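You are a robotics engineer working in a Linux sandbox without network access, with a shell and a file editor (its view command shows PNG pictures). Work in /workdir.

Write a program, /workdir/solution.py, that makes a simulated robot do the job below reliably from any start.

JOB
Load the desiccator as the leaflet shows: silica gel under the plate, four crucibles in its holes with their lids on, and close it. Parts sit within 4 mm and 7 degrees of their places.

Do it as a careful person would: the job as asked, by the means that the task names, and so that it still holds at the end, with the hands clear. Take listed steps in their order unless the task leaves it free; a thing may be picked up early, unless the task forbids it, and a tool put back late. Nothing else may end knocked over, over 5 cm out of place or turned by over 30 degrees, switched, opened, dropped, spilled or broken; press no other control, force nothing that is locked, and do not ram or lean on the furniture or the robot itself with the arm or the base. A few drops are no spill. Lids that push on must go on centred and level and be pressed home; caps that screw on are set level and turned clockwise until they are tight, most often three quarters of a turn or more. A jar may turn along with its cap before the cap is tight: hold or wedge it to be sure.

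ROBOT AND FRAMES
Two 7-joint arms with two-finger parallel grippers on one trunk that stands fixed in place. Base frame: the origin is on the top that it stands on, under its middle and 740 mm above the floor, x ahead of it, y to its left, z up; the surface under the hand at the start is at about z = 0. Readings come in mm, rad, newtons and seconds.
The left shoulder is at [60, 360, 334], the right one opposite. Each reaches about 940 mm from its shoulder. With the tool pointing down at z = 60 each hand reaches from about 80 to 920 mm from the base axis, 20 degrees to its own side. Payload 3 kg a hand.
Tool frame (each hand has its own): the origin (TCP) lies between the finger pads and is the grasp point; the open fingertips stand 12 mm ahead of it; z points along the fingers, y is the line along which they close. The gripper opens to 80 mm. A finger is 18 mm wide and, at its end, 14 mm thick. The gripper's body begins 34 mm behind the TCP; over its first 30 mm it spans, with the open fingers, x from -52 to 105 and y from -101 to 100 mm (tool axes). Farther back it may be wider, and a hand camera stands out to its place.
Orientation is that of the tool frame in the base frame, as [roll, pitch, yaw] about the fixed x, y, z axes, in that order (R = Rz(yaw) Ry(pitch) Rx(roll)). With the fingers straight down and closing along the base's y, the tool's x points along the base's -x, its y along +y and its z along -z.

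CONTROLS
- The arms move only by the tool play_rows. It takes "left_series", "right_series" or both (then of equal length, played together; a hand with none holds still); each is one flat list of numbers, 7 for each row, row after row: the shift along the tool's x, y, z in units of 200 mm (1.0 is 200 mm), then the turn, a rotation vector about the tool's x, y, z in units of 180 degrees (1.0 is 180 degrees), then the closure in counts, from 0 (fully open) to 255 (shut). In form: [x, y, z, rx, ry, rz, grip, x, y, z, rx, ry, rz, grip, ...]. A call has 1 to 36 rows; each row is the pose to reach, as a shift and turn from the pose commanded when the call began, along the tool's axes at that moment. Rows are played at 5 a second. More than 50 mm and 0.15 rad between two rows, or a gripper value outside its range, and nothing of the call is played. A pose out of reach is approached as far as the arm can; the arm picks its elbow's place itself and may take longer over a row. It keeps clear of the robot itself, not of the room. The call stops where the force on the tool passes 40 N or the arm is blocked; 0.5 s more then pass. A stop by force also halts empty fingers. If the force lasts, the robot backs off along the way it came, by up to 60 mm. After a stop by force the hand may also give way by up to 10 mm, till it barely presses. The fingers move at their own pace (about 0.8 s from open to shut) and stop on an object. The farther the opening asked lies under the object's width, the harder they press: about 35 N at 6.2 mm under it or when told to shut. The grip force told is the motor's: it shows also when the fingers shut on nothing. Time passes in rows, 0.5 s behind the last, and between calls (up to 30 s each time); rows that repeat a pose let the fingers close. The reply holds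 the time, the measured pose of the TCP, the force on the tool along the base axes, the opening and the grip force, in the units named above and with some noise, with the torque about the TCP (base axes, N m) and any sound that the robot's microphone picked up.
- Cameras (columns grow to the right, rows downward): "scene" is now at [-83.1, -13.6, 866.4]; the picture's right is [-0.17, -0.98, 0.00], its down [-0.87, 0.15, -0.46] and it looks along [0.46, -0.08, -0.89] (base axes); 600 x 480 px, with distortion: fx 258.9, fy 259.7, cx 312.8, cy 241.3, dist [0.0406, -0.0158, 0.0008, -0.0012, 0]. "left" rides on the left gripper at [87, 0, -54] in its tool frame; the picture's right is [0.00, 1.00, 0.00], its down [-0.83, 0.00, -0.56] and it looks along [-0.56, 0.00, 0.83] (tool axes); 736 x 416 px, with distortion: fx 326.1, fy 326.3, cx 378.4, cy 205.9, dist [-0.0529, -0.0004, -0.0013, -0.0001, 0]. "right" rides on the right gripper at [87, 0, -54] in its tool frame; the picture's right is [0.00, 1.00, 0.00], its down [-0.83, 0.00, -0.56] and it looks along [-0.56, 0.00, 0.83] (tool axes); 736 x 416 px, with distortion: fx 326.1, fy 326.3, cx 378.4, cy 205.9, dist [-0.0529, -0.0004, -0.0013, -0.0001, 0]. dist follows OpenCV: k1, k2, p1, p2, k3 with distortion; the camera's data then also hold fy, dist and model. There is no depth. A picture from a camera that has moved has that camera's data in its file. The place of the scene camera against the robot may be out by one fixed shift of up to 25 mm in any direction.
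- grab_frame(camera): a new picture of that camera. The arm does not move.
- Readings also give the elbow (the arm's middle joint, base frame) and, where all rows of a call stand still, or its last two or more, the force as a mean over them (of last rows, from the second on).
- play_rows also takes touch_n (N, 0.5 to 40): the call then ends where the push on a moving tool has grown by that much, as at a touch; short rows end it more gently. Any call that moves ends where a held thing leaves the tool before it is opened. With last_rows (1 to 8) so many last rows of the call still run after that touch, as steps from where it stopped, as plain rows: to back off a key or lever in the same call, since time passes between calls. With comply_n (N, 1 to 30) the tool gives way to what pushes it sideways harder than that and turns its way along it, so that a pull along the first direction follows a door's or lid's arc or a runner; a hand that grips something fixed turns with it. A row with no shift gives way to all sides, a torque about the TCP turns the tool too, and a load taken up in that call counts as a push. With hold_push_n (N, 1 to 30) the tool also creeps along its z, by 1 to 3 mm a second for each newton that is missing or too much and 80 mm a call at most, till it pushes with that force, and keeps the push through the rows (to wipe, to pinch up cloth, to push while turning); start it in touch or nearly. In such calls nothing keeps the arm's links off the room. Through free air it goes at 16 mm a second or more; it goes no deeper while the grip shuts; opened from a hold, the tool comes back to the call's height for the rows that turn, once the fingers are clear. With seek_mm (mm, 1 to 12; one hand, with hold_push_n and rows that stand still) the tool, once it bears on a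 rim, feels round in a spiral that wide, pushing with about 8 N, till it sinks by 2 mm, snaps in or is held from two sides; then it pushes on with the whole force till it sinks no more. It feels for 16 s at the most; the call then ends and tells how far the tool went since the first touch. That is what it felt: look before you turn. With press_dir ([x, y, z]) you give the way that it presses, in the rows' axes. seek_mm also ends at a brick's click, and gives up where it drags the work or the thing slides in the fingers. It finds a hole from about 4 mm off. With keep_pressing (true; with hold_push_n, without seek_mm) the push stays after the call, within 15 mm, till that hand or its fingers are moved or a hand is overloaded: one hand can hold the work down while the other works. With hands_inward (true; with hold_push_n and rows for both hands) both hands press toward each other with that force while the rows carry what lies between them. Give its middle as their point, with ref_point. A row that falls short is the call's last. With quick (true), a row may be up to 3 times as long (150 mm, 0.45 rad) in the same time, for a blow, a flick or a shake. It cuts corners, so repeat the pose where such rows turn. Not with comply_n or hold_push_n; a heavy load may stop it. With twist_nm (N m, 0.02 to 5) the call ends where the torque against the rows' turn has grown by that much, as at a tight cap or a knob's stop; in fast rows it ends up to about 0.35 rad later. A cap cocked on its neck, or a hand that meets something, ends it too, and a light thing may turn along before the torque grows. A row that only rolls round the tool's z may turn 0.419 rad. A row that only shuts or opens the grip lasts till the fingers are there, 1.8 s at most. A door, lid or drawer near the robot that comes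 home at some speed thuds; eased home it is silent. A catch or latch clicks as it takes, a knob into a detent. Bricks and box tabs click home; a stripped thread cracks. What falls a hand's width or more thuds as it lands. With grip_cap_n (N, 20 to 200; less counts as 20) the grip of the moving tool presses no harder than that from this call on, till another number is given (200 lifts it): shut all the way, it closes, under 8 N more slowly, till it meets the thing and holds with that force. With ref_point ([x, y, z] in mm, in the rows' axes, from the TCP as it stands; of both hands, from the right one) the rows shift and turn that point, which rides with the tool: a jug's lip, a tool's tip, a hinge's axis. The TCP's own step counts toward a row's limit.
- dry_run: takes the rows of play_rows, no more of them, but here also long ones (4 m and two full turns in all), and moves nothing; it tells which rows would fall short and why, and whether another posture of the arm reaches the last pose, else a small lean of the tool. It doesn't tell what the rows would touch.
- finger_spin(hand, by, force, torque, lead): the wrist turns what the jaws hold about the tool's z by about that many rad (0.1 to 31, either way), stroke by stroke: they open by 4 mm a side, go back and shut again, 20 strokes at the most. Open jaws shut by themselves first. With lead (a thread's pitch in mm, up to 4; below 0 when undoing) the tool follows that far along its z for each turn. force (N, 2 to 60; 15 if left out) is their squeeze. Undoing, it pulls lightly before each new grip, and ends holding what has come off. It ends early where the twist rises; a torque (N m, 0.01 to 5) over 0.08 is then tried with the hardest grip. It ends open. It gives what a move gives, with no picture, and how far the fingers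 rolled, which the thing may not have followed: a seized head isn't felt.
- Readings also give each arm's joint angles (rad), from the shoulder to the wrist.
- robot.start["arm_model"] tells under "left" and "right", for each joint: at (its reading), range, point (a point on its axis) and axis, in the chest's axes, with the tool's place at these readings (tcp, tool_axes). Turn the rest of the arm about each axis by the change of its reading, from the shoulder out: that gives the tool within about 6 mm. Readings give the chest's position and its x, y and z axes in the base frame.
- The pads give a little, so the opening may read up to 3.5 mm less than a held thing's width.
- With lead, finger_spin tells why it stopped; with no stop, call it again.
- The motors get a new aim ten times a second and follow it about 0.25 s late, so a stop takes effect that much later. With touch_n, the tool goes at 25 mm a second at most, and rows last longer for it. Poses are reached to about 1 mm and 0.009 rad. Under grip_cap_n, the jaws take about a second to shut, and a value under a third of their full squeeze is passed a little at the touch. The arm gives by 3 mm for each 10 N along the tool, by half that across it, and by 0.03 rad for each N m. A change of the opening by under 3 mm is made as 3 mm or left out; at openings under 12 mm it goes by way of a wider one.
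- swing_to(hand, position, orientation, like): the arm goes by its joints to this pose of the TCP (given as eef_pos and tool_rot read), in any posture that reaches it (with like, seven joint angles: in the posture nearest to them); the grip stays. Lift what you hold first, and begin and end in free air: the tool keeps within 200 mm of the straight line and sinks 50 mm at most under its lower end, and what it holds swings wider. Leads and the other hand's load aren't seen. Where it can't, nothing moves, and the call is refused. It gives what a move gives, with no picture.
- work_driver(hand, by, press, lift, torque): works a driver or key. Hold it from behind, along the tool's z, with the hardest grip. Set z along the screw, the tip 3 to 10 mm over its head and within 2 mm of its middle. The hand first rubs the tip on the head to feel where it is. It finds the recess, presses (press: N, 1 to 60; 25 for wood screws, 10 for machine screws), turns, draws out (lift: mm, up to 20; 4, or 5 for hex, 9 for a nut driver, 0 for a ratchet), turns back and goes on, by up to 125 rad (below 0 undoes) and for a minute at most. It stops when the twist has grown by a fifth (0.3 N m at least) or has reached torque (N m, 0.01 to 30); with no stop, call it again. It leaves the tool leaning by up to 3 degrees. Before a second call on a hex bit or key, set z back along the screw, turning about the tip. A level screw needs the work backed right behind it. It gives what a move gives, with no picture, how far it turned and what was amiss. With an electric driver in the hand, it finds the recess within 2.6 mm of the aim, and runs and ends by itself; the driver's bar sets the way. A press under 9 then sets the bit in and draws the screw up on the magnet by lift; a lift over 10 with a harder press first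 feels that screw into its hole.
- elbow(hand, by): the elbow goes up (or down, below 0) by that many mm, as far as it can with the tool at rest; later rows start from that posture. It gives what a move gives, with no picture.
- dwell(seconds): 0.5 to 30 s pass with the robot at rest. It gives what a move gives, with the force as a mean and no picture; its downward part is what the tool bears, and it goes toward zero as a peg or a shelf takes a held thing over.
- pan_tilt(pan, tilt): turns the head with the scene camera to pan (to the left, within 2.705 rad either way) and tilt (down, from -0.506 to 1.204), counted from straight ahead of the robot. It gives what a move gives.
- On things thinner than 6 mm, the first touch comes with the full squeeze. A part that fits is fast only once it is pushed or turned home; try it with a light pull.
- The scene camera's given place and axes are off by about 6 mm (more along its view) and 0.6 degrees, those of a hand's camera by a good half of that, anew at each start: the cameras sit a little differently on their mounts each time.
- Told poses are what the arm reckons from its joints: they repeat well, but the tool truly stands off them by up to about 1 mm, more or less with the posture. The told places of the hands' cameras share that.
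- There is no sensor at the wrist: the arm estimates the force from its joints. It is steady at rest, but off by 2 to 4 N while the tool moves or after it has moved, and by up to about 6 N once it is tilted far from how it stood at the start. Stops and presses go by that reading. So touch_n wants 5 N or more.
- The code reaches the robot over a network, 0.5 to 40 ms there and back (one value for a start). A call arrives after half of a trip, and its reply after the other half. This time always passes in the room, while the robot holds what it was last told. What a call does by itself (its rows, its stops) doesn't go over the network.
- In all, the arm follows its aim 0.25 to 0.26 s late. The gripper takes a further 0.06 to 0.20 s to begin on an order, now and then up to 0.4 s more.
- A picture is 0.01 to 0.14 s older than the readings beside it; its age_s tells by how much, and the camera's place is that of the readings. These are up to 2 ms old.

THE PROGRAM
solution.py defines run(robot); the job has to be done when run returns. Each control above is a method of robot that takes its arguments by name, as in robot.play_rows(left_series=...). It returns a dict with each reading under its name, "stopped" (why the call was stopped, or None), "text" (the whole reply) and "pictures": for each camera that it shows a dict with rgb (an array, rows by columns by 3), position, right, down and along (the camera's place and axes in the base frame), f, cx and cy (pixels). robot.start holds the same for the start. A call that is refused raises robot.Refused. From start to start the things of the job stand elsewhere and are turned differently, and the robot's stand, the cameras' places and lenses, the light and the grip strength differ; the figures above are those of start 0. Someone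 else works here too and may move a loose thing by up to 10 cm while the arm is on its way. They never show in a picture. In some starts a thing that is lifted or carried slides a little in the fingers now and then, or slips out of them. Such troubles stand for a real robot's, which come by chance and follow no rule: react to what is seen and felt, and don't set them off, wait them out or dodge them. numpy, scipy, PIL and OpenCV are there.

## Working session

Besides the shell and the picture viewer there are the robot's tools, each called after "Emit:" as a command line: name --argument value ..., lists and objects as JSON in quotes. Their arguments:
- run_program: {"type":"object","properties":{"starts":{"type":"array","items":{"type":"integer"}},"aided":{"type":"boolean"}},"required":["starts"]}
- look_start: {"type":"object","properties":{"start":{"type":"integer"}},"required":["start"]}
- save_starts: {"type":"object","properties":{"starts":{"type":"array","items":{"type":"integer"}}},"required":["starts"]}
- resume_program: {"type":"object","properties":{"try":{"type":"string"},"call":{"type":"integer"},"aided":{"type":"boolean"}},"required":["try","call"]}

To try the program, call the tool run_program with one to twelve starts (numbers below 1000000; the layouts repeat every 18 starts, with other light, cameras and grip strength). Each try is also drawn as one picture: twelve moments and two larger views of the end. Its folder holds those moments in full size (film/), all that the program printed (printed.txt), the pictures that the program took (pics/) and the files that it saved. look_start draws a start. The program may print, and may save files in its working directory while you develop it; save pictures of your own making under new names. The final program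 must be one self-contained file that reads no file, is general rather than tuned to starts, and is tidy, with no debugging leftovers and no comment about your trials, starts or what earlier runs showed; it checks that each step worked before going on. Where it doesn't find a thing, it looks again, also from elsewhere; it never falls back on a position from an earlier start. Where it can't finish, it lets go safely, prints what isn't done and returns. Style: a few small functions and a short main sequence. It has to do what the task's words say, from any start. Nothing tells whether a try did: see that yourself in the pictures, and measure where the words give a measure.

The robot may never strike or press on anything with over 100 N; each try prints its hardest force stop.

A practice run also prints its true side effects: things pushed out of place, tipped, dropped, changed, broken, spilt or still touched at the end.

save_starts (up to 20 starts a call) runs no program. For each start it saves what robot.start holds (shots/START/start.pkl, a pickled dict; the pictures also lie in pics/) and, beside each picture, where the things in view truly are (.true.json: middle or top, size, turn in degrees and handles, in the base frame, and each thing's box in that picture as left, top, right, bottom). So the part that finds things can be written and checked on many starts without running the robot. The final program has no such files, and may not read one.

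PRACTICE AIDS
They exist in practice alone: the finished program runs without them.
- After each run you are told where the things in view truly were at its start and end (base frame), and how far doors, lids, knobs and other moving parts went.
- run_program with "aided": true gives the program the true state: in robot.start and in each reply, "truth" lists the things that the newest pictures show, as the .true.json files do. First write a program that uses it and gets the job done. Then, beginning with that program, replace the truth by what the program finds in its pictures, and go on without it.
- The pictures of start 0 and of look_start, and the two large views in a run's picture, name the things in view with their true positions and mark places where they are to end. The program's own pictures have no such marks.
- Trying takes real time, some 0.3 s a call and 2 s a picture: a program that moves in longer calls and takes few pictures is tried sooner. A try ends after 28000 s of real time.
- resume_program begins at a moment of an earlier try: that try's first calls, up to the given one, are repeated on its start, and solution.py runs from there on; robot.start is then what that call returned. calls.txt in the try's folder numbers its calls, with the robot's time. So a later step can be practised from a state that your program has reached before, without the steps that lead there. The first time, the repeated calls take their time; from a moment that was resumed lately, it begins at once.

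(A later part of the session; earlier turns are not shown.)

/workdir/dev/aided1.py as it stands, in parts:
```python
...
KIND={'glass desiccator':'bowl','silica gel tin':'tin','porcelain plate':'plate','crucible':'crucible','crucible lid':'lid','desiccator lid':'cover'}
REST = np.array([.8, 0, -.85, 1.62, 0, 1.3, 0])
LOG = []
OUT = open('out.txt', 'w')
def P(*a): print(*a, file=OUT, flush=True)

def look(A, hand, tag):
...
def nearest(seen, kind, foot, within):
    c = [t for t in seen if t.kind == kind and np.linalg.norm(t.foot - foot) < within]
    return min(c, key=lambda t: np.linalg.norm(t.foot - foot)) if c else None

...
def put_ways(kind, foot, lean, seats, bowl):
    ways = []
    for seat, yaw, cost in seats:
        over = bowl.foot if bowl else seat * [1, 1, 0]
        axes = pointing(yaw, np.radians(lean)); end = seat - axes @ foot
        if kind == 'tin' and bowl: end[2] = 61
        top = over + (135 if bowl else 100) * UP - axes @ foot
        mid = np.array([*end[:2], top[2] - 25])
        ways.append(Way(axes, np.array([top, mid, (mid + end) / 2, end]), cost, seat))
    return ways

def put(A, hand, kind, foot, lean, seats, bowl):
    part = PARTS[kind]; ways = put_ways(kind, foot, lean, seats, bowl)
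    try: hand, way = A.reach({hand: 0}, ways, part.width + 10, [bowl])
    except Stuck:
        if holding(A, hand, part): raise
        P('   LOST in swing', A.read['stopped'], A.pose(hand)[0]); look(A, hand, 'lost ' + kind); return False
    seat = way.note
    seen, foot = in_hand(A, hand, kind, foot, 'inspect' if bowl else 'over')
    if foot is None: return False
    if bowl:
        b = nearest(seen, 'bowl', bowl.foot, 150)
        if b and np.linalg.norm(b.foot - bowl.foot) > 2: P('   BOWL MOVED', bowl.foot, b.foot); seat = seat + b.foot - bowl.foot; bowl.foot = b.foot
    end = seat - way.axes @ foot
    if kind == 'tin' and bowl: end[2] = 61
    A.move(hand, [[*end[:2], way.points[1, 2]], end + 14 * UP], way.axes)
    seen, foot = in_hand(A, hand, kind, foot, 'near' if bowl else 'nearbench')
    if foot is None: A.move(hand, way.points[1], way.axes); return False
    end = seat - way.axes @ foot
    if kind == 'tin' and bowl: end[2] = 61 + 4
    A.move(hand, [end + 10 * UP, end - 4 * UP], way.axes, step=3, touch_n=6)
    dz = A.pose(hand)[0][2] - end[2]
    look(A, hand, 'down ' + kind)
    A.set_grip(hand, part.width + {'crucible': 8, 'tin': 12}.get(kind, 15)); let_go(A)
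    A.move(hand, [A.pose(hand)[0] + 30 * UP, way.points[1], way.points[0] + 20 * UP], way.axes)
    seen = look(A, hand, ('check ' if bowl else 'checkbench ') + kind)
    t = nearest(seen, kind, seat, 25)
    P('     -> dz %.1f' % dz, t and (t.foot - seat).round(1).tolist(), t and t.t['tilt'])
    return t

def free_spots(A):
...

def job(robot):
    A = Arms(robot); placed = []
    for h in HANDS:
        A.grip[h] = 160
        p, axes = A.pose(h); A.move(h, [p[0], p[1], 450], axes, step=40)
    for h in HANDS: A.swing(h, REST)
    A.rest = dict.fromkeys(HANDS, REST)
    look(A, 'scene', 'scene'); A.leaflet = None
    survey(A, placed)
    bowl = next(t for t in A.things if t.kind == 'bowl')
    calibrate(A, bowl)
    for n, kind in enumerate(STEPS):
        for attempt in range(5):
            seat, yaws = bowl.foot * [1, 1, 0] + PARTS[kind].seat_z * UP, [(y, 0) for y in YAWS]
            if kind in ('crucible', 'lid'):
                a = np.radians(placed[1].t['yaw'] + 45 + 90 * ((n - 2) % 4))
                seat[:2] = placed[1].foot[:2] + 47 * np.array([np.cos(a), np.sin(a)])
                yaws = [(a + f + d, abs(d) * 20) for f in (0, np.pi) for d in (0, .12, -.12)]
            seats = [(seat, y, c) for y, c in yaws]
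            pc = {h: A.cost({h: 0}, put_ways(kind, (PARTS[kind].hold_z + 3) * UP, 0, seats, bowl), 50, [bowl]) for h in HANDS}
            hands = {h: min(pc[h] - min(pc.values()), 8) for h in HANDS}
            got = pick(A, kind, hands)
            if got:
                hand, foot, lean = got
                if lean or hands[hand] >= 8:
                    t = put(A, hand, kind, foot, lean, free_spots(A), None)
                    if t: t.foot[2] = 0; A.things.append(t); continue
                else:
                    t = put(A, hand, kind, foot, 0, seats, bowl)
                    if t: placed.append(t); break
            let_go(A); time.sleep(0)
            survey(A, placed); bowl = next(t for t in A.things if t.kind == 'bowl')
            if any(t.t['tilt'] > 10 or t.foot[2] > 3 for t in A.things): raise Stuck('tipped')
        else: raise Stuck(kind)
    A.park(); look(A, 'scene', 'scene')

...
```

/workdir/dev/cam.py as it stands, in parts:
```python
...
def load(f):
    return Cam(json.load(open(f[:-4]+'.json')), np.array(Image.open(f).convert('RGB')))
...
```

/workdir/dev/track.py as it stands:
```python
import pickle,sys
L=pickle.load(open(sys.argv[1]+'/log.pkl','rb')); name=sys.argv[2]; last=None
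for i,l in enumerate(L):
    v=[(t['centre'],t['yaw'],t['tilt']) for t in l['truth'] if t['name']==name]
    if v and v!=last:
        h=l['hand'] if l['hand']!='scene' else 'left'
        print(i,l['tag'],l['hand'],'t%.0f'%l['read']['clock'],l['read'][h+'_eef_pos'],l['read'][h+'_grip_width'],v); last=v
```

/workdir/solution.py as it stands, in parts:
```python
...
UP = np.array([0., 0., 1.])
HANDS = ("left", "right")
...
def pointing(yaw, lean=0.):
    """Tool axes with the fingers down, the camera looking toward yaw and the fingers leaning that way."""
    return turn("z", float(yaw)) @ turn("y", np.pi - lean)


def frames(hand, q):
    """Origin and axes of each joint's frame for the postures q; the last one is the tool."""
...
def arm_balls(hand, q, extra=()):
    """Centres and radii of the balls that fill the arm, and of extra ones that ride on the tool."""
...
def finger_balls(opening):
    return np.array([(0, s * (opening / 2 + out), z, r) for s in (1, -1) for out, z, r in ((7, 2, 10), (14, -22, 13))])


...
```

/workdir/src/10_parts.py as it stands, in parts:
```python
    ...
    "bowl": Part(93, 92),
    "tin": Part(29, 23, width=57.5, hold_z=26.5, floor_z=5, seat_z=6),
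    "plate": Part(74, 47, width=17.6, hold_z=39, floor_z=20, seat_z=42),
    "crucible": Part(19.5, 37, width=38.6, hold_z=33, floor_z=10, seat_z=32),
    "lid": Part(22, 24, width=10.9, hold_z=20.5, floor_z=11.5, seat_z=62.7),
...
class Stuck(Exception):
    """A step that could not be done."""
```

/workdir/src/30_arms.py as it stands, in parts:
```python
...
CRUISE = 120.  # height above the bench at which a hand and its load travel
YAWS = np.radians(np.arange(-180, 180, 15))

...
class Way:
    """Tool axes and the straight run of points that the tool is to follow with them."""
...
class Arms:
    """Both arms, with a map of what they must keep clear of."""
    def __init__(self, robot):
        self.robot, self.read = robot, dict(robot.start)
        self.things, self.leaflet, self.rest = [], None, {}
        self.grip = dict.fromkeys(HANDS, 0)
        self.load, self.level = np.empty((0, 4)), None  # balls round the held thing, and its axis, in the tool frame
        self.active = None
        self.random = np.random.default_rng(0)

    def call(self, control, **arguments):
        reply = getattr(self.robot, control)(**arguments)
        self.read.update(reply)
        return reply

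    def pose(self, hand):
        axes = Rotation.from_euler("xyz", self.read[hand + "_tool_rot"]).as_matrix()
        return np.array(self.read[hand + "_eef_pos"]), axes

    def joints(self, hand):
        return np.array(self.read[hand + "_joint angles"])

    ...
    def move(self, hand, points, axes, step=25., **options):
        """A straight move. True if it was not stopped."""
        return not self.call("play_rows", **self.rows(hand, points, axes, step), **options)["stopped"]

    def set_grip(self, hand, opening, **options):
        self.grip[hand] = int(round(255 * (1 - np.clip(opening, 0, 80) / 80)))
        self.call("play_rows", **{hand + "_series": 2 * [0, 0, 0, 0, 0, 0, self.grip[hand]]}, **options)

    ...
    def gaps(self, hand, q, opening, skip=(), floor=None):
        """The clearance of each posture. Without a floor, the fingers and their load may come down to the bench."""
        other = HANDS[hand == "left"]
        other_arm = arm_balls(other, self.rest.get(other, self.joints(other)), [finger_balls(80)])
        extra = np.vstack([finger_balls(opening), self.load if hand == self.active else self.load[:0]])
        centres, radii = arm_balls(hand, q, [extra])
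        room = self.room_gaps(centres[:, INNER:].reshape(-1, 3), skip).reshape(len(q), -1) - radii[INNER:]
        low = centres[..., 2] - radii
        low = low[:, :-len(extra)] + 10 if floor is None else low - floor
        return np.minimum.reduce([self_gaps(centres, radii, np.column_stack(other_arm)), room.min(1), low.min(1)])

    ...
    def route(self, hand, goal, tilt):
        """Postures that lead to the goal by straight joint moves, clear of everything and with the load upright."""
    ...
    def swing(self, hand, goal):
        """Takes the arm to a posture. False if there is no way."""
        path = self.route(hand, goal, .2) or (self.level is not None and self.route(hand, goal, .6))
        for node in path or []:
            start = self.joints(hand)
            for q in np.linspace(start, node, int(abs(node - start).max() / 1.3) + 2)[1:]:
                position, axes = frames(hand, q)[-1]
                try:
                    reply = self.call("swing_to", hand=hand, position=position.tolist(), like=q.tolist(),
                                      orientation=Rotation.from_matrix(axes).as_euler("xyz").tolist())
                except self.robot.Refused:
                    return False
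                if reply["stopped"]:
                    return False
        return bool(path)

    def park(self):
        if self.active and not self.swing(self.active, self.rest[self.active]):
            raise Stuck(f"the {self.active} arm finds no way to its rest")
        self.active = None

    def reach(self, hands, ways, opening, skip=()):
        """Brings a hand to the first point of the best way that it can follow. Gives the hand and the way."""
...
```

```bash
cd /workdir; python3 - <<'EOF'
p='src/30_arms.py'; s=open(p).read()
s=s.replace("other_arm = arm_balls(other, self.rest.get(other, self.joints(other)), [finger_balls(80)])",
 "other_arm = arm_balls(other, REST if other == self.active else self.joints(other), [finger_balls(80)])")
s=s.replace("self.things, self.leaflet, self.rest = [], None, {}","self.things, self.leaflet = [], None")
s=s.replace("not self.swing(self.active, self.rest[self.active])","not self.swing(self.active, REST)")
s=s.replace("YAWS = np","REST = np.array([.8, -.3, -.8, 1.9, .2, 1.3, 0])\nYAWS = np")
s=s.replace("path = self.route(hand, goal, .2) or (self.level is not None and self.route(hand, goal, .6))","path = next(filter(None, (self.route(hand, goal, tilt) for tilt in (.2, .6, 1.2))), None)")
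open(p,'w').write(s)
p='src/10_parts.py'; s=open(p).read()
s=s.replace("width=57.5, hold_z=26.5","width=57.5, hold_z=19").replace("width=38.6, hold_z=33","width=38.6, hold_z=31.5")
open(p,'w').write(s)
p='dev/aided1.py'; s=open(p).read()
s=s.replace("REST = np.array([.8, 0, -.85, 1.62, 0, 1.3, 0])\n","").replace("    A.rest = dict.fromkeys(HANDS, REST)\n","")
s=s.replace("for d in (0, .12, -.12)]","for d in (0,)]")
s=s.replace("{'crucible': 8, 'tin': 12}","{'crucible': 5.5, 'tin': 12}")
s=s.replace("""    if kind == 'tin' and bowl: end[2] = 61 + 4
    A.move(hand, [end + 10 * UP, end - 4 * UP], way.axes, step=3, touch_n=6)
""","""    if kind == 'tin' and bowl: end[2] = 61
    if A.move(hand, [end + 10 * UP, end + 3 * UP], way.axes, step=3, touch_n=6): A.move(hand, end, way.axes, step=1, touch_n=6)
""")
s=s.replace("    A.set_grip(hand, part.width + {","    if A.read['stopped']: P('     touch')\n    A.set_grip(hand, part.width + {")
s=s.replace("""        b = nearest(seen, 'bowl', bowl.foot, 150)
        if b and""","""        b = nearest(seen, 'bowl', bowl.foot, 150)
        if b and""")
s=s.replace("""    t = nearest(seen, kind, seat, 25)
""","""    t = nearest(seen, kind, seat, 25)
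    b = bowl and nearest(seen, 'bowl', bowl.foot, 150)
    if b and np.linalg.norm(b.foot - bowl.foot) > .5: P('   BOWL SHIFTED', bowl.foot, b.foot); bowl.foot = b.foot
""")
s=s.replace("def job(robot):\n    A = Arms(robot); placed = []\n","""def job(robot):
    A = Arms(robot); placed = []; call = A.call
    def logged(c, **k):
        try: r = call(c, **k)
        except robot.Refused as e: P('   refused', c, np.array(k.get('like', 0)).round(2).tolist(), A.joints('left').round(2).tolist(), A.joints('right').round(2).tolist()); raise
        if r['stopped'] and 'as was asked' not in r['stopped']: P('   STOP', c, r['stopped'][:90], A.pose(A.active)[0], r['clock'])
        return r
    A.call = logged
""")
s=s.replace("if any(t.t['tilt'] > 10 or t.foot[2] > 3 for t in A.things): raise Stuck('tipped')","""bad = [t for t in A.things if t.t['tilt'] > 10 or t.foot[2] > 3]
            if bad:
                for t in bad:
                    for y in (0, 120, -120):
                        try: A.reach({'left': 0, 'right': 0}, [Way(pointing(np.radians(y + d)), t.foot[None] + 150 * UP, abs(d) / 5) for d in (0, 15, -15, 30, -30)], 30); look(A, A.active, 'tipped ' + t.kind)
                        except Stuck: pass
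                raise Stuck('tipped')""")
open(p,'w').write(s)
EOF
cat src/00*.py src/10*.py src/20*.py src/30*.py dev/aided1.py > solution.py; cd /tmp; python3 - <<'EOF'
import sys; sys.path.insert(0,'/workdir')
from solution import *
np.set_printoptions(precision=2,suppress=True)
c,r=arm_balls('left',REST,[finger_balls(80)]); print(frames('left',REST)[-1], (c+r[:,None]).max(0),(c-r[:,None]).min(0))
EOF
cat > /workdir/dev/show.sh <<'EOF'
for d in /workdir/runs/$1_*; do echo == $(basename $d); grep -v -E '^     -> dz -?[01]\.[0-9] \[-?[01]\.[0-9], -?[01]\.[0-9], -?0\.[0-9]\] [01]$|^survey|^ [a-z]+ \[.* l0 w[0-9.]+>[0-9.]+  t[0-9]+$' $d/out.txt | cut -c1-220; done
EOF
```

```text
(array([584.1 , 351.15, 513.25]), array([[-0.99, -0.  ,  0.15],
       [-0.06,  0.92, -0.4 ],
       [-0.13, -0.4 , -0.91]])) [631.17 539.59 781.53] [-49.65 251.84 166.  ]
```

Emit:
run_program --starts '[1,2,3,7,9,10,11,12,13,14,15,16]' --aided true

```text
start 1: the program ran to its end; ended at 289 s after 272 calls; force stops 0; side effects: dry cover1 is still touched; picture: runs/014_start1/film.png
truly, at the start (base frame, mm): glass desiccator middle [367.0, -38.0, 46.0], turned 97.0 degrees; silica gel tin middle [150.0, 70.0, 12.0], turned 70.0 degrees; porcelain plate middle [463.0, 192.0, 24.0], turned 123.0 degrees; crucible middle [188.0, 157.0, 19.0], turned 2.0 degrees; crucible lid middle [178.0, -99.0, 12.0], turned -138.0 degrees; crucible middle [272.0, 312.0, 19.0], turned -144.0 degrees; crucible lid middle [304.0, -482.0, 12.0], turned -14.0 degrees; crucible middle [481.0, 349.0, 19.0], turned 78.0 degrees; crucible lid middle [198.0, -270.0, 12.0], turned 66.0 degrees; crucible middle [459.0, 417.0, 19.0], turned -11.0 degrees; crucible lid middle [322.0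, -263.0, 12.0], turned -85.0 degrees; desiccator lid middle [455.0, -265.0, 38.0], turned 90.0 degrees; leaflet middle [695.0, -118.0, 133.0], turned -86.0 degrees; bottle cap middle [925.0, -492.0, 197.0], turned -102.0 degrees; reagent bottle middle [925.0, -492.0, 139.0], turned -102.0 degrees
truly, at the end (base frame, mm): glass desiccator middle [367.0, -39.0, 46.0], turned 97.0 degrees; porcelain plate middle [368.0, -39.0, 66.0], turned 123.0 degrees; crucible middle [322.0, -29.0, 51.0], turned -176.0 degrees; crucible lid middle [321.0, -29.0, 75.0], turned 60.0 degrees; crucible lid middle [304.0, -482.0, 72.0], turned -14.0 degrees; crucible middle [414.0, -49.0, 51.0], turned 155.0 degrees; crucible lid middle [357.0, -84.0, 75.0], turned -95.0 degrees; crucible middle [378.0, 7.0, 51.0], turned 84.0 degrees; crucible lid middle [322.0, -263.0, 12.0], turned -85.0 degrees; desiccator lid middle [455.0, -265.0, 38.0], turned 90.0 degrees

start 2: the program ran to its end; ended at 387 s after 361 calls; force stops 0; side effects: none; picture: runs/014_start2/film.png
truly, at the start (base frame, mm): glass desiccator middle [496.0, -159.0, 46.0], turned -68.0 degrees; silica gel tin middle [484.0, 73.0, 12.0], turned -78.0 degrees; porcelain plate middle [258.0, 101.0, 24.0], turned -169.0 degrees; crucible middle [213.0, -77.0, 19.0], turned 138.0 degrees; crucible lid middle [674.0, -97.0, 12.0], turned 159.0 degrees; crucible middle [123.0, 130.0, 19.0], turned 94.0 degrees; crucible lid middle [803.0, 170.0, 12.0], turned -53.0 degrees; crucible middle [125.0, -206.0, 19.0], turned 123.0 degrees; crucible lid middle [777.0, -197.0, 12.0], turned -26.0 degrees; crucible middle [96.0, -107.0, 19.0], turned -120.0 degrees; crucible lid middle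 [811.0, -44.0, 12.0], turned 173.0 degrees; desiccator lid middle [653.0, 81.0, 38.0], turned 180.0 degrees; leaflet middle [412.0, 353.0, 133.0], turned -3.0 degrees
truly, at the end (base frame, mm): glass desiccator middle [496.0, -159.0, 46.0], turned -68.0 degrees; porcelain plate middle [497.0, -159.0, 66.0], turned -170.0 degrees; crucible middle [470.0, -198.0, 50.0], turned 33.0 degrees; crucible lid middle [469.0, -198.0, 75.0], turned 155.0 degrees; crucible lid middle [536.0, -185.0, 75.0], turned -148.0 degrees; crucible middle [524.0, -121.0, 50.0], turned 93.0 degrees; crucible lid middle [522.0, -119.0, 75.0], turned 44.0 degrees; crucible middle [458.0, -132.0, 51.0], turned 56.0 degrees; crucible lid middle [459.0, -131.0, 75.0], turned -42.0 degrees; desiccator lid middle [496.0, -159.0, 130.0], turned 180.0 degrees

start 3: the program ran to its end; ended at 226 s after 205 calls; force stops 0; side effects: dry crucible0 is still touched; picture: runs/014_start3/film.png
truly, at the start (base frame, mm): glass desiccator middle [309.0, -156.0, 46.0], turned 91.0 degrees; silica gel tin middle [219.0, 127.0, 12.0], turned -174.0 degrees; porcelain plate middle [355.0, 56.0, 24.0], turned -167.0 degrees; crucible middle [296.0, 198.0, 19.0], turned -84.0 degrees; crucible lid middle [340.0, -557.0, 12.0], turned 119.0 degrees; crucible middle [465.0, 272.0, 19.0], turned -160.0 degrees; crucible lid middle [216.0, -335.0, 12.0], turned 54.0 degrees; crucible middle [336.0, 281.0, 19.0], turned -144.0 degrees; crucible lid middle [88.0, -196.0, 12.0], turned -59.0 degrees; crucible middle [78.0, 60.0, 19.0], turned 132.0 degrees; desiccator lid middle [405.0, -365.0, 38.0], turned 90.0 degrees; leaflet middle [628.0, -182.0, 133.0], turned -93.0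 degrees; bottle cap middle [875.0, -592.0, 197.0], turned -102.0 degrees; reagent bottle middle [875.0, -592.0, 139.0], turned -102.0 degrees
truly, at the end (base frame, mm): glass desiccator middle [308.0, -156.0, 46.0], turned 90.0 degrees; porcelain plate middle [309.0, -155.0, 66.0], turned 90.0 degrees; crucible middle [297.0, 198.0, 79.0], turned -83.0 degrees; crucible lid middle [340.0, -557.0, 12.0], turned 119.0 degrees; crucible middle [276.0, -122.0, 51.0], turned -10.0 degrees; crucible lid middle [216.0, -335.0, 12.0], turned 54.0 degrees; crucible middle [336.0, 281.0, 19.0], turned -144.0 degrees; crucible lid middle [88.0, -196.0, 12.0], turned -59.0 degrees; crucible middle [78.0, 60.0, 19.0], turned 132.0 degrees; crucible lid middle [176.0, -444.0, 12.0], turned 47.0 degrees; desiccator lid middle [405.0, -365.0, 38.0], turned 90.0 degrees

start 7: the program ran to its end; ended at 402 s after 378 calls; force stops 0; side effects: none; picture: runs/014_start7/film.png
truly, at the start (base frame, mm): glass desiccator middle [414.0, -58.0, 46.0], turned 178.0 degrees; silica gel tin middle [525.0, 215.0, 12.0], turned 62.0 degrees; porcelain plate middle [327.0, 187.0, 24.0], turned 89.0 degrees; crucible middle [166.0, 167.0, 19.0], turned 84.0 degrees; crucible lid middle [205.0, 5.0, 12.0], turned -134.0 degrees; crucible middle [331.0, 441.0, 19.0], turned -135.0 degrees; crucible lid middle [488.0, -424.0, 12.0], turned -83.0 degrees; crucible middle [186.0, 234.0, 19.0], turned -136.0 degrees; crucible lid middle [211.0, -213.0, 12.0], turned -157.0 degrees; crucible middle [435.0, 384.0, 19.0], turned -79.0 degrees; crucible lid middle [276.0, -331.0, 12.0], turned -149.0 degrees; desiccator lid middle [426.0, -263.0, 38.0], turned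 90.0 degrees; leaflet middle [704.0, -33.0, 133.0], turned -96.0 degrees
truly, at the end (base frame, mm): glass desiccator middle [415.0, -58.0, 46.0], turned 178.0 degrees; porcelain plate middle [415.0, -59.0, 66.0], turned 91.0 degrees; crucible middle [381.0, -26.0, 51.0], turned -74.0 degrees; crucible lid middle [383.0, -24.0, 75.0], turned 45.0 degrees; crucible lid middle [383.0, -92.0, 75.0], turned -115.0 degrees; crucible lid middle [447.0, -92.0, 75.0], turned -147.0 degrees; crucible lid middle [449.0, -25.0, 75.0], turned 75.0 degrees; desiccator lid middle [415.0, -58.0, 130.0], turned 90.0 degrees

start 9: the program ran to its end; ended at 429 s after 401 calls; force stops 0; side effects: none; picture: runs/014_start9/film.png
truly, at the start (base frame, mm): glass desiccator middle [410.0, -65.0, 46.0], turned -178.0 degrees; silica gel tin middle [92.0, -98.0, 12.0], turned -2.0 degrees; porcelain plate middle [435.0, 136.0, 24.0], turned 85.0 degrees; crucible middle [115.0, 27.0, 19.0], turned -165.0 degrees; crucible lid middle [206.0, -116.0, 12.0], turned -39.0 degrees; crucible middle [448.0, 280.0, 19.0], turned 83.0 degrees; crucible lid middle [258.0, -416.0, 12.0], turned -120.0 degrees; crucible middle [330.0, 289.0, 19.0], turned -154.0 degrees; crucible lid middle [393.0, -505.0, 12.0], turned 92.0 degrees; crucible middle [119.0, 118.0, 19.0], turned -112.0 degrees; crucible lid middle [82.0, -182.0, 12.0], turned -170.0 degrees; desiccator lid middle [409.0, -353.0, 38.0], turned 82.0 degrees; leaflet middle [674.0, -26.0, 133.0], turned -89.0 degrees
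truly, at the end (base frame, mm): glass desiccator middle [410.0, -65.0, 46.0], turned -178.0 degrees; porcelain plate middle [411.0, -65.0, 66.0], turned 116.0 degrees; crucible lid middle [367.0, -49.0, 75.0], turned 138.0 degrees; crucible middle [366.0, -49.0, 50.0], turned -102.0 degrees; crucible lid middle [427.0, -21.0, 75.0], turned -140.0 degrees; crucible middle [395.0, -109.0, 51.0], turned 110.0 degrees; crucible lid middle [455.0, -80.0, 75.0], turned -63.0 degrees; crucible middle [455.0, -81.0, 50.0], turned -57.0 degrees; crucible lid middle [396.0, -110.0, 75.0], turned -39.0 degrees; desiccator lid middle [410.0, -65.0, 130.0], turned -173.0 degrees

start 10: the program ran to its end; ended at 429 s after 402 calls; force stops 0; side effects: none; picture: runs/014_start10/film.png
truly, at the start (base frame, mm): glass desiccator middle [341.0, -103.0, 46.0], turned 96.0 degrees; silica gel tin middle [197.0, 65.0, 12.0], turned -82.0 degrees; porcelain plate middle [396.0, 129.0, 24.0], turned -1.0 degrees; crucible middle [522.0, 141.0, 19.0], turned -49.0 degrees; crucible lid middle [128.0, -173.0, 12.0], turned 152.0 degrees; crucible middle [140.0, 184.0, 19.0], turned -60.0 degrees; crucible lid middle [204.0, -301.0, 12.0], turned -83.0 degrees; crucible middle [257.0, 322.0, 19.0], turned -24.0 degrees; crucible lid middle [324.0, -561.0, 12.0], turned 25.0 degrees; crucible middle [369.0, 300.0, 19.0], turned 91.0 degrees; desiccator lid middle [382.0, -362.0, 38.0], turned 111.0 degrees; leaflet middle [633.0, -199.0, 133.0], turned -85.0 degrees; bottle cap middle [875.0, -592.0, 197.0], turned -102.0 degrees
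truly, at the end (base frame, mm): glass desiccator middle [341.0, -103.0, 46.0], turned 96.0 degrees; porcelain plate middle [342.0, -103.0, 66.0], turned 0.0 degrees; crucible middle [376.0, -70.0, 50.0], turned 7.0 degrees; crucible lid middle [375.0, -70.0, 75.0], turned -103.0 degrees; crucible middle [309.0, -69.0, 51.0], turned 90.0 degrees; crucible lid middle [375.0, -136.0, 75.0], turned -173.0 degrees; crucible middle [309.0, -136.0, 50.0], turned -144.0 degrees; crucible lid middle [309.0, -70.0, 75.0], turned 85.0 degrees; crucible lid middle [309.0, -137.0, 75.0], turned 6.0 degrees; desiccator lid middle [342.0, -103.0, 130.0], turned -99.0 degrees

start 11: the program ran to its end; ended at 277 s after 269 calls; force stops 0; side effects: dry cover2 is still touched; picture: runs/014_start11/film.png
truly, at the start (base frame, mm): glass desiccator middle [345.0, -96.0, 46.0], turned 83.0 degrees; silica gel tin middle [100.0, 142.0, 12.0], turned 41.0 degrees; porcelain plate middle [429.0, 123.0, 24.0], turned 95.0 degrees; crucible middle [543.0, -52.0, 19.0], turned -83.0 degrees; crucible lid middle [168.0, -150.0, 12.0], turned 164.0 degrees; crucible middle [361.0, 258.0, 19.0], turned -60.0 degrees; crucible lid middle [283.0, -314.0, 12.0], turned 126.0 degrees; crucible middle [524.0, 310.0, 19.0], turned -97.0 degrees; crucible lid middle [237.0, -509.0, 12.0], turned -2.0 degrees; crucible middle [264.0, 74.0, 19.0], turned 102.0 degrees; crucible lid middle [208.0, -356.0, 12.0], turned 104.0 degrees; desiccator lid middle [455.0, -322.0, 38.0], turned 90.0 degrees; leaflet middle [702.0, -81.0, 133.0], turned -91.0 degrees
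truly, at the end (base frame, mm): glass desiccator middle [345.0, -96.0, 46.0], turned 83.0 degrees; porcelain plate middle [345.0, -96.0, 66.0], turned 94.0 degrees; crucible middle [310.0, -65.0, 50.0], turned -93.0 degrees; crucible lid middle [310.0, -64.0, 75.0], turned 93.0 degrees; crucible lid middle [315.0, -131.0, 75.0], turned 146.0 degrees; crucible middle [381.0, -127.0, 50.0], turned -123.0 degrees; crucible lid middle [236.0, -509.0, 73.0], turned -1.0 degrees; crucible middle [376.0, -60.0, 51.0], turned 77.0 degrees; crucible lid middle [208.0, -356.0, 12.0], turned 104.0 degrees; desiccator lid middle [455.0, -322.0, 38.0], turned 90.0 degrees

start 12: the program ran to its end; ended at 325 s after 302 calls; force stops 0; side effects: dry cover2 is still touched; picture: runs/014_start12/film.png
truly, at the start (base frame, mm): glass desiccator middle [346.0, -177.0, 46.0], turned 89.0 degrees; silica gel tin middle [162.0, -122.0, 12.0], turned -89.0 degrees; porcelain plate middle [488.0, 23.0, 24.0], turned 90.0 degrees; crucible middle [213.0, 18.0, 19.0], turned 24.0 degrees; crucible middle [337.0, -26.0, 19.0], turned 45.0 degrees; crucible lid middle [471.0, -592.0, 12.0], turned 176.0 degrees; crucible middle [165.0, 214.0, 19.0], turned 67.0 degrees; crucible lid middle [315.0, -482.0, 12.0], turned -119.0 degrees; crucible middle [579.0, 146.0, 19.0], turned 171.0 degrees; crucible lid middle [226.0, -321.0, 12.0], turned 8.0 degrees; desiccator lid middle [457.0, -385.0, 38.0], turned 177.0 degrees; leaflet middle [713.0, -124.0, 133.0], turned -92.0 degrees
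truly, at the end (base frame, mm): glass desiccator middle [346.0, -178.0, 46.0], turned 90.0 degrees; porcelain plate middle [346.0, -178.0, 66.0], turned 91.0 degrees; crucible middle [379.0, -144.0, 51.0], turned -165.0 degrees; crucible lid middle [313.0, -212.0, 75.0], turned 71.0 degrees; crucible middle [380.0, -210.0, 51.0], turned 47.0 degrees; crucible lid middle [314.0, -482.0, 71.0], turned -119.0 degrees; crucible middle [314.0, -212.0, 50.0], turned 114.0 degrees; crucible lid middle [312.0, -145.0, 75.0], turned 143.0 degrees; desiccator lid middle [457.0, -385.0, 38.0], turned 177.0 degrees

start 13: the program ran to its end; ended at 365 s after 355 calls; force stops 0; side effects: none; picture: runs/014_start13/film.png
truly, at the start (base frame, mm): glass desiccator middle [390.0, -39.0, 46.0], turned 94.0 degrees; silica gel tin middle [352.0, 331.0, 12.0], turned 19.0 degrees; porcelain plate middle [468.0, 185.0, 24.0], turned 106.0 degrees; crucible middle [268.0, 209.0, 19.0], turned 100.0 degrees; crucible lid middle [372.0, -455.0, 12.0], turned 20.0 degrees; crucible middle [92.0, 92.0, 19.0], turned 122.0 degrees; crucible lid middle [256.0, -210.0, 12.0], turned -48.0 degrees; crucible middle [472.0, 328.0, 19.0], turned 112.0 degrees; crucible lid middle [183.0, -22.0, 12.0], turned -9.0 degrees; crucible middle [369.0, 436.0, 19.0], turned -33.0 degrees; crucible lid middle [162.0, -274.0, 12.0], turned -28.0 degrees; desiccator lid middle [419.0, -253.0, 38.0], turned -89.0 degrees; leaflet middle [706.0, 69.0, 133.0], turned -96.0 degrees
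truly, at the end (base frame, mm): glass desiccator middle [390.0, -39.0, 46.0], turned 94.0 degrees; porcelain plate middle [391.0, -39.0, 66.0], turned 106.0 degrees; crucible middle [350.0, -17.0, 50.0], turned -97.0 degrees; crucible lid middle [368.0, -80.0, 75.0], turned -24.0 degrees; crucible lid middle [350.0, -16.0, 75.0], turned -63.0 degrees; crucible lid middle [432.0, -61.0, 75.0], turned 7.0 degrees; crucible lid middle [414.0, 2.0, 75.0], turned -28.0 degrees; desiccator lid middle [391.0, -39.0, 130.0], turned -90.0 degrees

start 14: the program ran to its end; ended at 312 s after 280 calls; force stops 0; side effects: dry cover3 is still touched; picture: runs/014_start14/film.png
truly, at the start (base frame, mm): glass desiccator middle [370.0, -154.0, 46.0], turned 5.0 degrees; silica gel tin middle [141.0, 63.0, 12.0], turned -46.0 degrees; porcelain plate middle [468.0, 117.0, 24.0], turned 127.0 degrees; crucible middle [505.0, 322.0, 19.0], turned -126.0 degrees; crucible middle [203.0, -39.0, 19.0], turned 69.0 degrees; crucible lid middle [190.0, -136.0, 12.0], turned 99.0 degrees; crucible middle [230.0, 142.0, 19.0], turned -153.0 degrees; crucible lid middle [158.0, -230.0, 12.0], turned -64.0 degrees; crucible middle [262.0, 39.0, 19.0], turned -34.0 degrees; crucible lid middle [257.0, -511.0, 12.0], turned -90.0 degrees; desiccator lid middle [410.0, -406.0, 38.0], turned 93.0 degrees; leaflet middle [697.0, -116.0, 133.0], turned -91.0 degrees
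truly, at the end (base frame, mm): glass desiccator middle [370.0, -154.0, 46.0], turned 5.0 degrees; porcelain plate middle [370.0, -153.0, 66.0], turned 127.0 degrees; crucible middle [323.0, -147.0, 51.0], turned 142.0 degrees; crucible lid middle [189.0, -438.0, 12.0], turned 152.0 degrees; crucible lid middle [323.0, -146.0, 75.0], turned 62.0 degrees; crucible middle [416.0, -159.0, 51.0], turned -147.0 degrees; crucible lid middle [363.0, -199.0, 75.0], turned 122.0 degrees; crucible middle [376.0, -106.0, 50.0], turned -135.0 degrees; crucible lid middle [257.0, -511.0, 72.0], turned -90.0 degrees; desiccator lid middle [410.0, -406.0, 38.0], turned 93.0 degrees

start 15: the program ran to its end; ended at 192 s after 171 calls; force stops 0; side effects: dry crucible3 is still touched; picture: runs/014_start15/film.png
truly, at the start (base frame, mm): glass desiccator middle [285.0, -141.0, 46.0], turned 91.0 degrees; silica gel tin middle [101.0, -50.0, 12.0], turned -52.0 degrees; porcelain plate middle [379.0, 54.0, 24.0], turned 93.0 degrees; crucible middle [251.0, 135.0, 19.0], turned -114.0 degrees; crucible lid middle [125.0, -148.0, 12.0], turned -136.0 degrees; crucible middle [600.0, 167.0, 19.0], turned 48.0 degrees; crucible lid middle [303.0, -547.0, 12.0], turned 118.0 degrees; crucible middle [338.0, 281.0, 19.0], turned -19.0 degrees; crucible lid middle [216.0, -335.0, 12.0], turned 97.0 degrees; crucible middle [132.0, 120.0, 19.0], turned 36.0 degrees; desiccator lid middle [391.0, -375.0, 38.0], turned 75.0 degrees; leaflet middle [644.0, -144.0, 133.0], turned -87.0 degrees
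truly, at the end (base frame, mm): glass desiccator middle [285.0, -141.0, 46.0], turned 91.0 degrees; porcelain plate middle [286.0, -141.0, 66.0], turned 138.0 degrees; crucible lid middle [125.0, -148.0, 12.0], turned -136.0 degrees; crucible middle [239.0, -143.0, 51.0], turned 111.0 degrees; crucible lid middle [303.0, -547.0, 12.0], turned 118.0 degrees; crucible lid middle [216.0, -335.0, 12.0], turned 97.0 degrees; crucible middle [133.0, 120.0, 79.0], turned 35.0 degrees; crucible lid middle [167.0, -427.0, 12.0], turned -69.0 degrees; desiccator lid middle [391.0, -375.0, 38.0], turned 75.0 degrees

start 16: the program ran to its end; ended at 468 s after 429 calls; force stops 0; side effects: none; picture: runs/014_start16/film.png
truly, at the start (base frame, mm): glass desiccator middle [333.0, -101.0, 46.0], turned 94.0 degrees; silica gel tin middle [117.0, -51.0, 12.0], turned -99.0 degrees; porcelain plate middle [527.0, 242.0, 24.0], turned 40.0 degrees; crucible middle [557.0, -152.0, 19.0], turned -94.0 degrees; crucible lid middle [299.0, 45.0, 12.0], turned -163.0 degrees; crucible middle [176.0, 218.0, 19.0], turned -143.0 degrees; crucible lid middle [143.0, -225.0, 12.0], turned 94.0 degrees; crucible middle [414.0, 59.0, 19.0], turned -20.0 degrees; crucible lid middle [186.0, -146.0, 12.0], turned -17.0 degrees; crucible middle [330.0, 188.0, 19.0], turned 66.0 degrees; crucible lid middle [509.0, -547.0, 12.0], turned 8.0 degrees; desiccator lid middle [448.0, -331.0, 38.0], turned 96.0 degrees; leaflet middle [706.0, -202.0, 133.0], turned -90.0 degrees
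truly, at the end (base frame, mm): glass desiccator middle [333.0, -101.0, 46.0], turned 94.0 degrees; porcelain plate middle [333.0, -101.0, 66.0], turned 40.0 degrees; crucible middle [337.0, -55.0, 50.0], turned 153.0 degrees; crucible lid middle [329.0, -147.0, 75.0], turned -169.0 degrees; crucible middle [286.0, -97.0, 51.0], turned -130.0 degrees; crucible lid middle [287.0, -97.0, 75.0], turned 179.0 degrees; crucible middle [329.0, -148.0, 50.0], turned 153.0 degrees; crucible lid middle [380.0, -105.0, 75.0], turned -21.0 degrees; crucible lid middle [337.0, -55.0, 75.0], turned 107.0 degrees; desiccator lid middle [333.0, -101.0, 130.0], turned 96.0 degrees
```

```bash
bash /workdir/dev/show.sh 014
```

```text
== 014_start1
     -> dz -0.2 [4.0, -3.0, 0.5] 0
   BOWL SHIFTED [367. -38.   0.] [367. -39.   0.]
   refused swing_to [0.11, 0.03, -0.28, 2.59, -1.63, 0.08, -0.58] [0.76, -0.29, -0.77, 1.9, 0.22, 1.31, -0.01] [0.14, 0.28, -0.75, 2.61, -2.62, -0.38, 0.22]
   refused swing_to [-0.3, 0.13, 0.08, 2.52, -1.67, 0.01, 0.55] [0.76, -0.29, -0.77, 1.9, 0.22, 1.31, -0.01] [0.14, 0.28, -0.75, 2.61, -2.62, -0.38, 0.22]
STUCK no arm gets there
real 298
== 014_start10
   MOVED crucible low [56. 20.  0.] 199.0
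   MOVED crucible high [38. 12.  0.] 202.6
 lid [ 219. -507.] r l-30 w10.8>10.8  t303
 lid [ 204. -301.] l l15 w10.8>10.8  t362
real 446
== 014_start11
   refused swing_to [0.46, -0.08, -0.69, 2.69, -1.37, 0.27, -0.61] [0.78, -0.29, -0.78, 1.9, 0.21, 1.31, -0.01] [0.08, 0.21, -0.97, 2.75, -2.55, -0.32, 0.38]
   refused swing_to [0.13, -0.11, -0.88, 2.86, -1.57, 0.13, 1.08] [0.78, -0.29, -0.78, 1.9, 0.21, 1.31, -0.01] [0.08, 0.21, -0.97, 2.75, -2.55, -0.32, 0.38]
STUCK no arm gets there
real 288
== 014_start12
     -> dz -0.1 [1.0, 2.0, 0.5] 0
     touch
   BOWL SHIFTED [ 346. -177.    0.] [ 346. -178.    0.]
     -> dz 0.4 [1.2, -2.8, 0.5] 1
   MOVED crucible low [ 39. -43.   0.] 175.1
   MOVED crucible high [ 25. -29.   0.] 179.6
 crucible [337. -26.] l l-30 w38.8>38.8  t218
     touch
   refused swing_to [-1.27, -0.09, 0.98, 2.65, 1.61, 0.17, -3.06] [0.74, -0.28, -0.75, 1.9, 0.23, 1.31, -0.02] [-1.1, 0.31, 0.81, 2.58, 2.54, -0.4, -2.91]
   refused swing_to [-1.0, -0.11, 0.93, 2.69, 1.62, 0.18, -1.96] [0.74, -0.28, -0.75, 1.9, 0.23, 1.31, -0.02] [-1.1, 0.31, 0.81, 2.58, 2.54, -0.4, -2.91]
STUCK no arm gets there
real 347
== 014_start13
   SLID lid inspect [-1.6 -1.  -0.5] tilt 0 w 10.8
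 lid [ 162. -274.] l l27 w10.8>10.8  t309
real 391
== 014_start14
   MOVED plate low [-13. -46.   0.] 98.4
     touch
   SLID lid inspect [-0.5  1.2  1.3] tilt 0 w 11.0
   refused swing_to [0.2, -0.04, -0.93, 2.73, -1.88, 0.07, -0.23] [0.75, -0.28, -0.76, 1.9, 0.22, 1.31, -0.02] [0.13, 0.26, -0.96, 2.7, -2.51, -0.36, 0.68]
   refused swing_to [-0.32, -0.17, -0.52, 2.79, -1.56, 0.16, -0.13] [0.75, -0.28, -0.76, 1.9, 0.22, 1.31, -0.02] [0.13, 0.26, -0.96, 2.7, -2.51, -0.36, 0.68]
STUCK no arm gets there
real 323
== 014_start15
 tin [101. -50.] l l15 w57.1>57.1  t88
   refused swing_to [1.82, -0.03, -0.86, 2.76, -1.86, -0.0, -0.42] [2.15, 0.24, -1.03, 2.69, -2.58, -0.39, 0.61] [0.75, -0.28, -0.76, 1.9, 0.22, 1.31, -0.02]
   refused swing_to [1.93, -0.11, -0.84, 2.61, -1.45, 0.31, 0.68] [2.15, 0.24, -1.03, 2.69, -2.58, -0.39, 0.61] [0.75, -0.28, -0.76, 1.9, 0.22, 1.31, -0.02]
STUCK no arm gets there
real 187
== 014_start16
   STOP play_rows stopped in row 5 (left hand): the held thing left the tool; the commanded pose is now the  [117.1 -51.  118.8] 78.8
 tin [117. -51.] l l0 w56.6>0.0 stopped in row 5 (left hand): the held thing left the tool; the commanded pose is now the measured one t79
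   LOST tin inspect 0.0 [ 332.6 -100.8  156.6] [(array([117. , -49. ,   0.5]), 0)]
     -> dz 0.1 [4.0, 5.0, 0.5] 0
   SLID crucible inspect [-1.8  0.2  0.9] tilt 1 w 37.9
 lid [299.  45.] l l-30 w10.9>10.9  t349
 lid [ 186. -146.] l l-30 w10.9>10.9  t400
   SLID lid inspect [ 0.2 -0.2  2.9] tilt 0 w 10.9
real 479
== 014_start2
     -> dz 0.2 [-2.0, 1.5, 0.3] 2
 lid [811. -44.] r l-30 w10.8>10.8  t321
real 419
== 014_start3
   SLID tin inspect [-0.8  0.5  5.2] tilt 0 w 56.1
     -> dz 0.5 [0.0, -2.0, 0.5] 0
   MOVED plate low [-49.  31.   0.] 104.4
   MOVED plate high [-14.   9.   0.] 110.3
   STOP play_rows stopped in row 6 (left hand): the held thing left the tool; the commanded pose is now the  [292.2  95.9 162.6] 119.3
 plate [292.  96.] l l0 w17.2>1.3 stopped in row 6 (left hand): the held thing left the tool; the commanded pose is now the measured one t119
   LOST plate inspect 0.0 [ 309.1 -156.3  176.5] [(array([290. ,  94. ,   0.5]), 0)]
   BOWL SHIFTED [ 309. -156.    0.] [ 308. -156.    0.]
   refused swing_to [1.39, 0.02, -0.69, 2.6, -1.44, 0.13, 0.83] [1.24, 0.28, -0.77, 2.55, -2.66, -0.43, 0.31] [0.75, -0.28, -0.76, 1.9, 0.22, 1.31, -0.01]
   refused swing_to [1.32, 0.02, -0.6, 2.57, -1.4, 0.17, 0.31] [1.24, 0.28, -0.77, 2.55, -2.66, -0.43, 0.31] [0.75, -0.28, -0.76, 1.9, 0.22, 1.31, -0.01]
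STUCK no arm gets there
real 215
== 014_start7
   SLID tin inspect [-1.2  1.5  0. ] tilt 1 w 56.6
   STOP play_rows stopped in row 4 (right hand): the held thing left the tool; the commanded pose is now the [326.8 186.6 111.6] 107.9
 plate [327. 187.] r l0 w17.2>3.5 stopped in row 4 (right hand): the held thing left the tool; the commanded pose is now the measured one t108
   LOST plate inspect 0.0 [414.2 -58.8 176.9] [(array([327. , 187. ,   0.5]), 0)]
   SLID crucible near [-0.3 -1.4 -1. ] tilt 4 w 37.4
   BOWL SHIFTED [414. -58.   0.] [414. -57.   0.]
     -> dz 0.9 [-0.4, 0.2, 0.5] 5
     touch
   SLID crucible inspect [-1.3  1.  -0.5] tilt 3 w 37.8
   SLID crucible near [-0.7  0.3  0.1] tilt 3 w 37.8
   BOWL SHIFTED [414. -57.   0.] [415. -58.   0.]
     -> dz 0.9 [1.4, -0.2, 0.5] 3
     -> dz 0.8 [0.6, -0.8, 0.3] 2
   SLID lid inspect [-0.9  1.4  0.9] tilt 0 w 10.9
   SLID lid inspect [-1.8 -0.5  0.6] tilt 0 w 10.9
real 423
== 014_start9
 crucible [115.  27.] l l-45 w38.8>38.8  t207
 lid [ 393. -505.] r l-30 w10.8>10.8  t307
   SLID lid over [-2.2  1.2 -0.7] tilt 1 w 10.8
 lid [ 258. -416.] r l-45 w10.8>10.8  t355
     touch
real 461
```

```bash
cd /workdir; cat > dev/tin_stats.py <<'EOF'
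import pickle,glob,numpy as np,sys
from scipy.spatial.transform import Rotation as R
np.set_printoptions(precision=1,suppress=True)
for d in sorted(sum([glob.glob('runs/%s_*'%a) for a in sys.argv[1:]],[])):
    try: L=pickle.load(open(d+'/log.pkl','rb'))
    except Exception: continue
    for i,l in enumerate(L):
        if l['tag']=='check tin':
            b=L[i-1]; h=l['hand']; ax=R.from_euler('xyz',b['read'][h+'_tool_rot']).as_matrix()
            g=lambda l,n:[t for t in l['truth'] if t['name']==n][0]
            t0,t1=g(b,'silica gel tin'),g(l,'silica gel tin')
            print(d,h,'tcp z',b['read'][h+'_eef_pos'][2],'drop',t0['centre'][2]-t1['centre'][2],'tilt',t0['tilt'],'jump(tool)',(np.array(t1['centre'])-t0['centre'])@ax[:,:2],'dyaw',t1['yaw']-t0['yaw'],'err',np.array(t1['centre'][:2])-g(l,'glass desiccator')['centre'][:2],'w',b['read'][h+'_grip_width'],b['read'][h+'_grip_force'],b['read'][h+'_force'])
EOF
python3 dev/tin_stats.py 011 012 014; for s in 3 7 16; do python3 dev/track.py runs/014_start$s 'silica gel tin' | head -7; done
```

```text
runs/011_start1 right tcp z 61.0 drop 25.0 tilt 0 jump(tool) [-0.7 -1.4] dyaw 0.0 err [1. 1.] w 56.4 32.4 [-1.2, 2.1, -1.1]
runs/011_start3 right tcp z 60.9 drop 25.0 tilt 0 jump(tool) [ 1.1 -0.7] dyaw 0.0 err [ 1. -2.] w 56.3 26.6 [-1.3, 0.7, -0.8]
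runs/012_start0 left tcp z 61.3 drop 25.0 tilt 0 jump(tool) [-0.  0.] dyaw 0.0 err [0. 0.] w 56.5 26.9 [-0.3, 0.7, -0.1]
runs/012_start2 left tcp z 61.1 drop 25.0 tilt 0 jump(tool) [-0.8  1.3] dyaw 0.0 err [-1. -1.] w 56.5 27.1 [-1.8, 2.9, 0.2]
runs/012_start4 left tcp z 60.9 drop 25.0 tilt 0 jump(tool) [-0.3 -1. ] dyaw 0.0 err [0. 1.] w 56.4 24.7 [-0.5, -0.3, 2.1]
runs/012_start5 right tcp z 61.0 drop 25.0 tilt 1 jump(tool) [-1.   0.3] dyaw -1.0 err [-2.  0.] w 56.4 23.5 [0.7, 0.5, 0.3]
runs/012_start6 left tcp z 61.1 drop 25.0 tilt 0 jump(tool) [ 0.5 -1.2] dyaw 0.0 err [0. 2.] w 56.4 24.5 [-1.0, 1.3, -0.9]
runs/014_start1 right tcp z 60.8 drop 33.0 tilt 0 jump(tool) [4.6 1.9] dyaw 0.0 err [ 4. -3.] w 56.8 32.6 [0.6, 1.5, -0.1]
runs/014_start10 right tcp z 60.6 drop 33.0 tilt 0 jump(tool) [-1.   0.2] dyaw 1.0 err [-1.  0.] w 57.0 27.0 [1.2, 0.1, -0.1]
runs/014_start11 right tcp z 61.3 drop 33.0 tilt 1 jump(tool) [0.1 0.2] dyaw 1.0 err [1. 0.] w 56.9 27.1 [0.6, -0.6, -1.3]
runs/014_start12 left tcp z 60.9 drop 33.0 tilt 0 jump(tool) [ 0.8 -1.3] dyaw 0.0 err [1. 2.] w 56.8 25.8 [1.0, -0.4, -0.4]
runs/014_start13 right tcp z 61.0 drop 33.0 tilt 0 jump(tool) [-0.6  1. ] dyaw 1.0 err [-1. -1.] w 57.0 24.3 [-0.4, -0.7, 1.5]
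runs/014_start14 right tcp z 60.6 drop 32.0 tilt 0 jump(tool) [0.5 0.9] dyaw 0.0 err [ 0. -1.] w 57.0 28.1 [1.7, 1.6, -1.5]
runs/014_start15 left tcp z 60.6 drop 32.0 tilt 0 jump(tool) [-0.  0.] dyaw 1.0 err [0. 0.] w 56.4 25.7 [0.2, -0.1, 1.3]
runs/014_start16 left tcp z 61.1 drop 33.0 tilt 0 jump(tool) [ 2.5 -5.9] dyaw 0.0 err [4. 5.] w 56.6 24.4 [0.2, -1.3, 1.9]
runs/014_start2 left tcp z 61.5 drop 33.0 tilt 0 jump(tool) [0.3 0.9] dyaw 1.0 err [ 0. -1.] w 57.2 27.5 [-0.9, 1.1, -0.5]
runs/014_start3 right tcp z 61.5 drop 27.0 tilt 0 jump(tool) [-0.9 -0.7] dyaw 0.0 err [ 0. -2.] w 56.1 26.5 [-0.5, 1.4, -1.3]
runs/014_start7 left tcp z 61.6 drop 34.0 tilt 0 jump(tool) [-0.3 -0.9] dyaw 0.0 err [0. 1.] w 56.6 26.2 [0.7, -2.3, -0.2]
runs/014_start9 left tcp z 61.2 drop 32.0 tilt 0 jump(tool) [-1.   0.4] dyaw 0.0 err [-1. -1.] w 56.8 26.8 [1.7, -0.3, 1.5]
0 scene scene t8 [583.9, 351.4, 513.0] 29.4 [([219.0, 127.0, 12.0], -174.0, 0)]
16 shut tin right t77 [219.3, 128.1, 23.3] 56.4 [([219.0, 128.0, 12.0], -174.0, 0)]
17 inspect tin right t84 [310.1, -155.6, 158.0] 56.1 [([310.0, -156.0, 141.0], 109.0, 0)]
18 near tin right t85 [308.8, -156.3, 75.4] 56.1 [([308.0, -156.0, 59.0], 109.0, 0)]
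19 down tin right t88 [309.7, -157.0, 61.5] 56.1 [([309.0, -157.0, 45.0], 109.0, 0)]
20 check tin right t91 [310.2, -156.3, 178.4] 69.2 [([309.0, -158.0, 18.0], 109.0, 0)]
0 scene scene t6 [584.1, 351.1, 513.7] 30.4 [([525.0, 215.0, 12.0], 62.0, 0)]
16 shut tin left t79 [525.4, 214.5, 21.4] 56.6 [([525.0, 214.0, 12.0], 63.0, 0)]
17 inspect tin left t83 [413.9, -59.3, 155.9] 56.6 [([412.0, -60.0, 146.0], 63.0, 1)]
18 near tin left t84 [416.2, -56.4, 75.4] 56.6 [([415.0, -57.0, 66.0], 63.0, 0)]
19 down tin left t87 [415.4, -57.5, 61.6] 56.6 [([414.0, -58.0, 52.0], 63.0, 0)]
20 check tin left t90 [413.9, -57.4, 176.3] 69.4 [([414.0, -57.0, 18.0], 63.0, 0)]
63 check crucible left t240 [413.0, -56.2, 189.4] 44.9 [([415.0, -57.0, 18.0], 64.0, 0)]
0 scene scene t7 [584.0, 350.8, 513.3] 30.1 [([117.0, -51.0, 12.0], -99.0, 0)]
17 inspect tin left t85 [332.6, -100.8, 156.6] 0.0 [([117.0, -49.0, 12.0], -104.0, 0)]
28 inspect tin left t140 [332.2, -101.2, 157.0] 56.6 [([332.0, -101.0, 147.0], -119.0, 0)]
29 near tin left t141 [333.8, -100.9, 74.6] 56.6 [([334.0, -101.0, 65.0], -119.0, 0)]
30 down tin left t144 [333.1, -101.0, 61.1] 56.6 [([333.0, -101.0, 51.0], -119.0, 0)]
31 check tin left t147 [332.5, -101.3, 177.3] 69.6 [([337.0, -96.0, 18.0], -119.0, 0)]
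```

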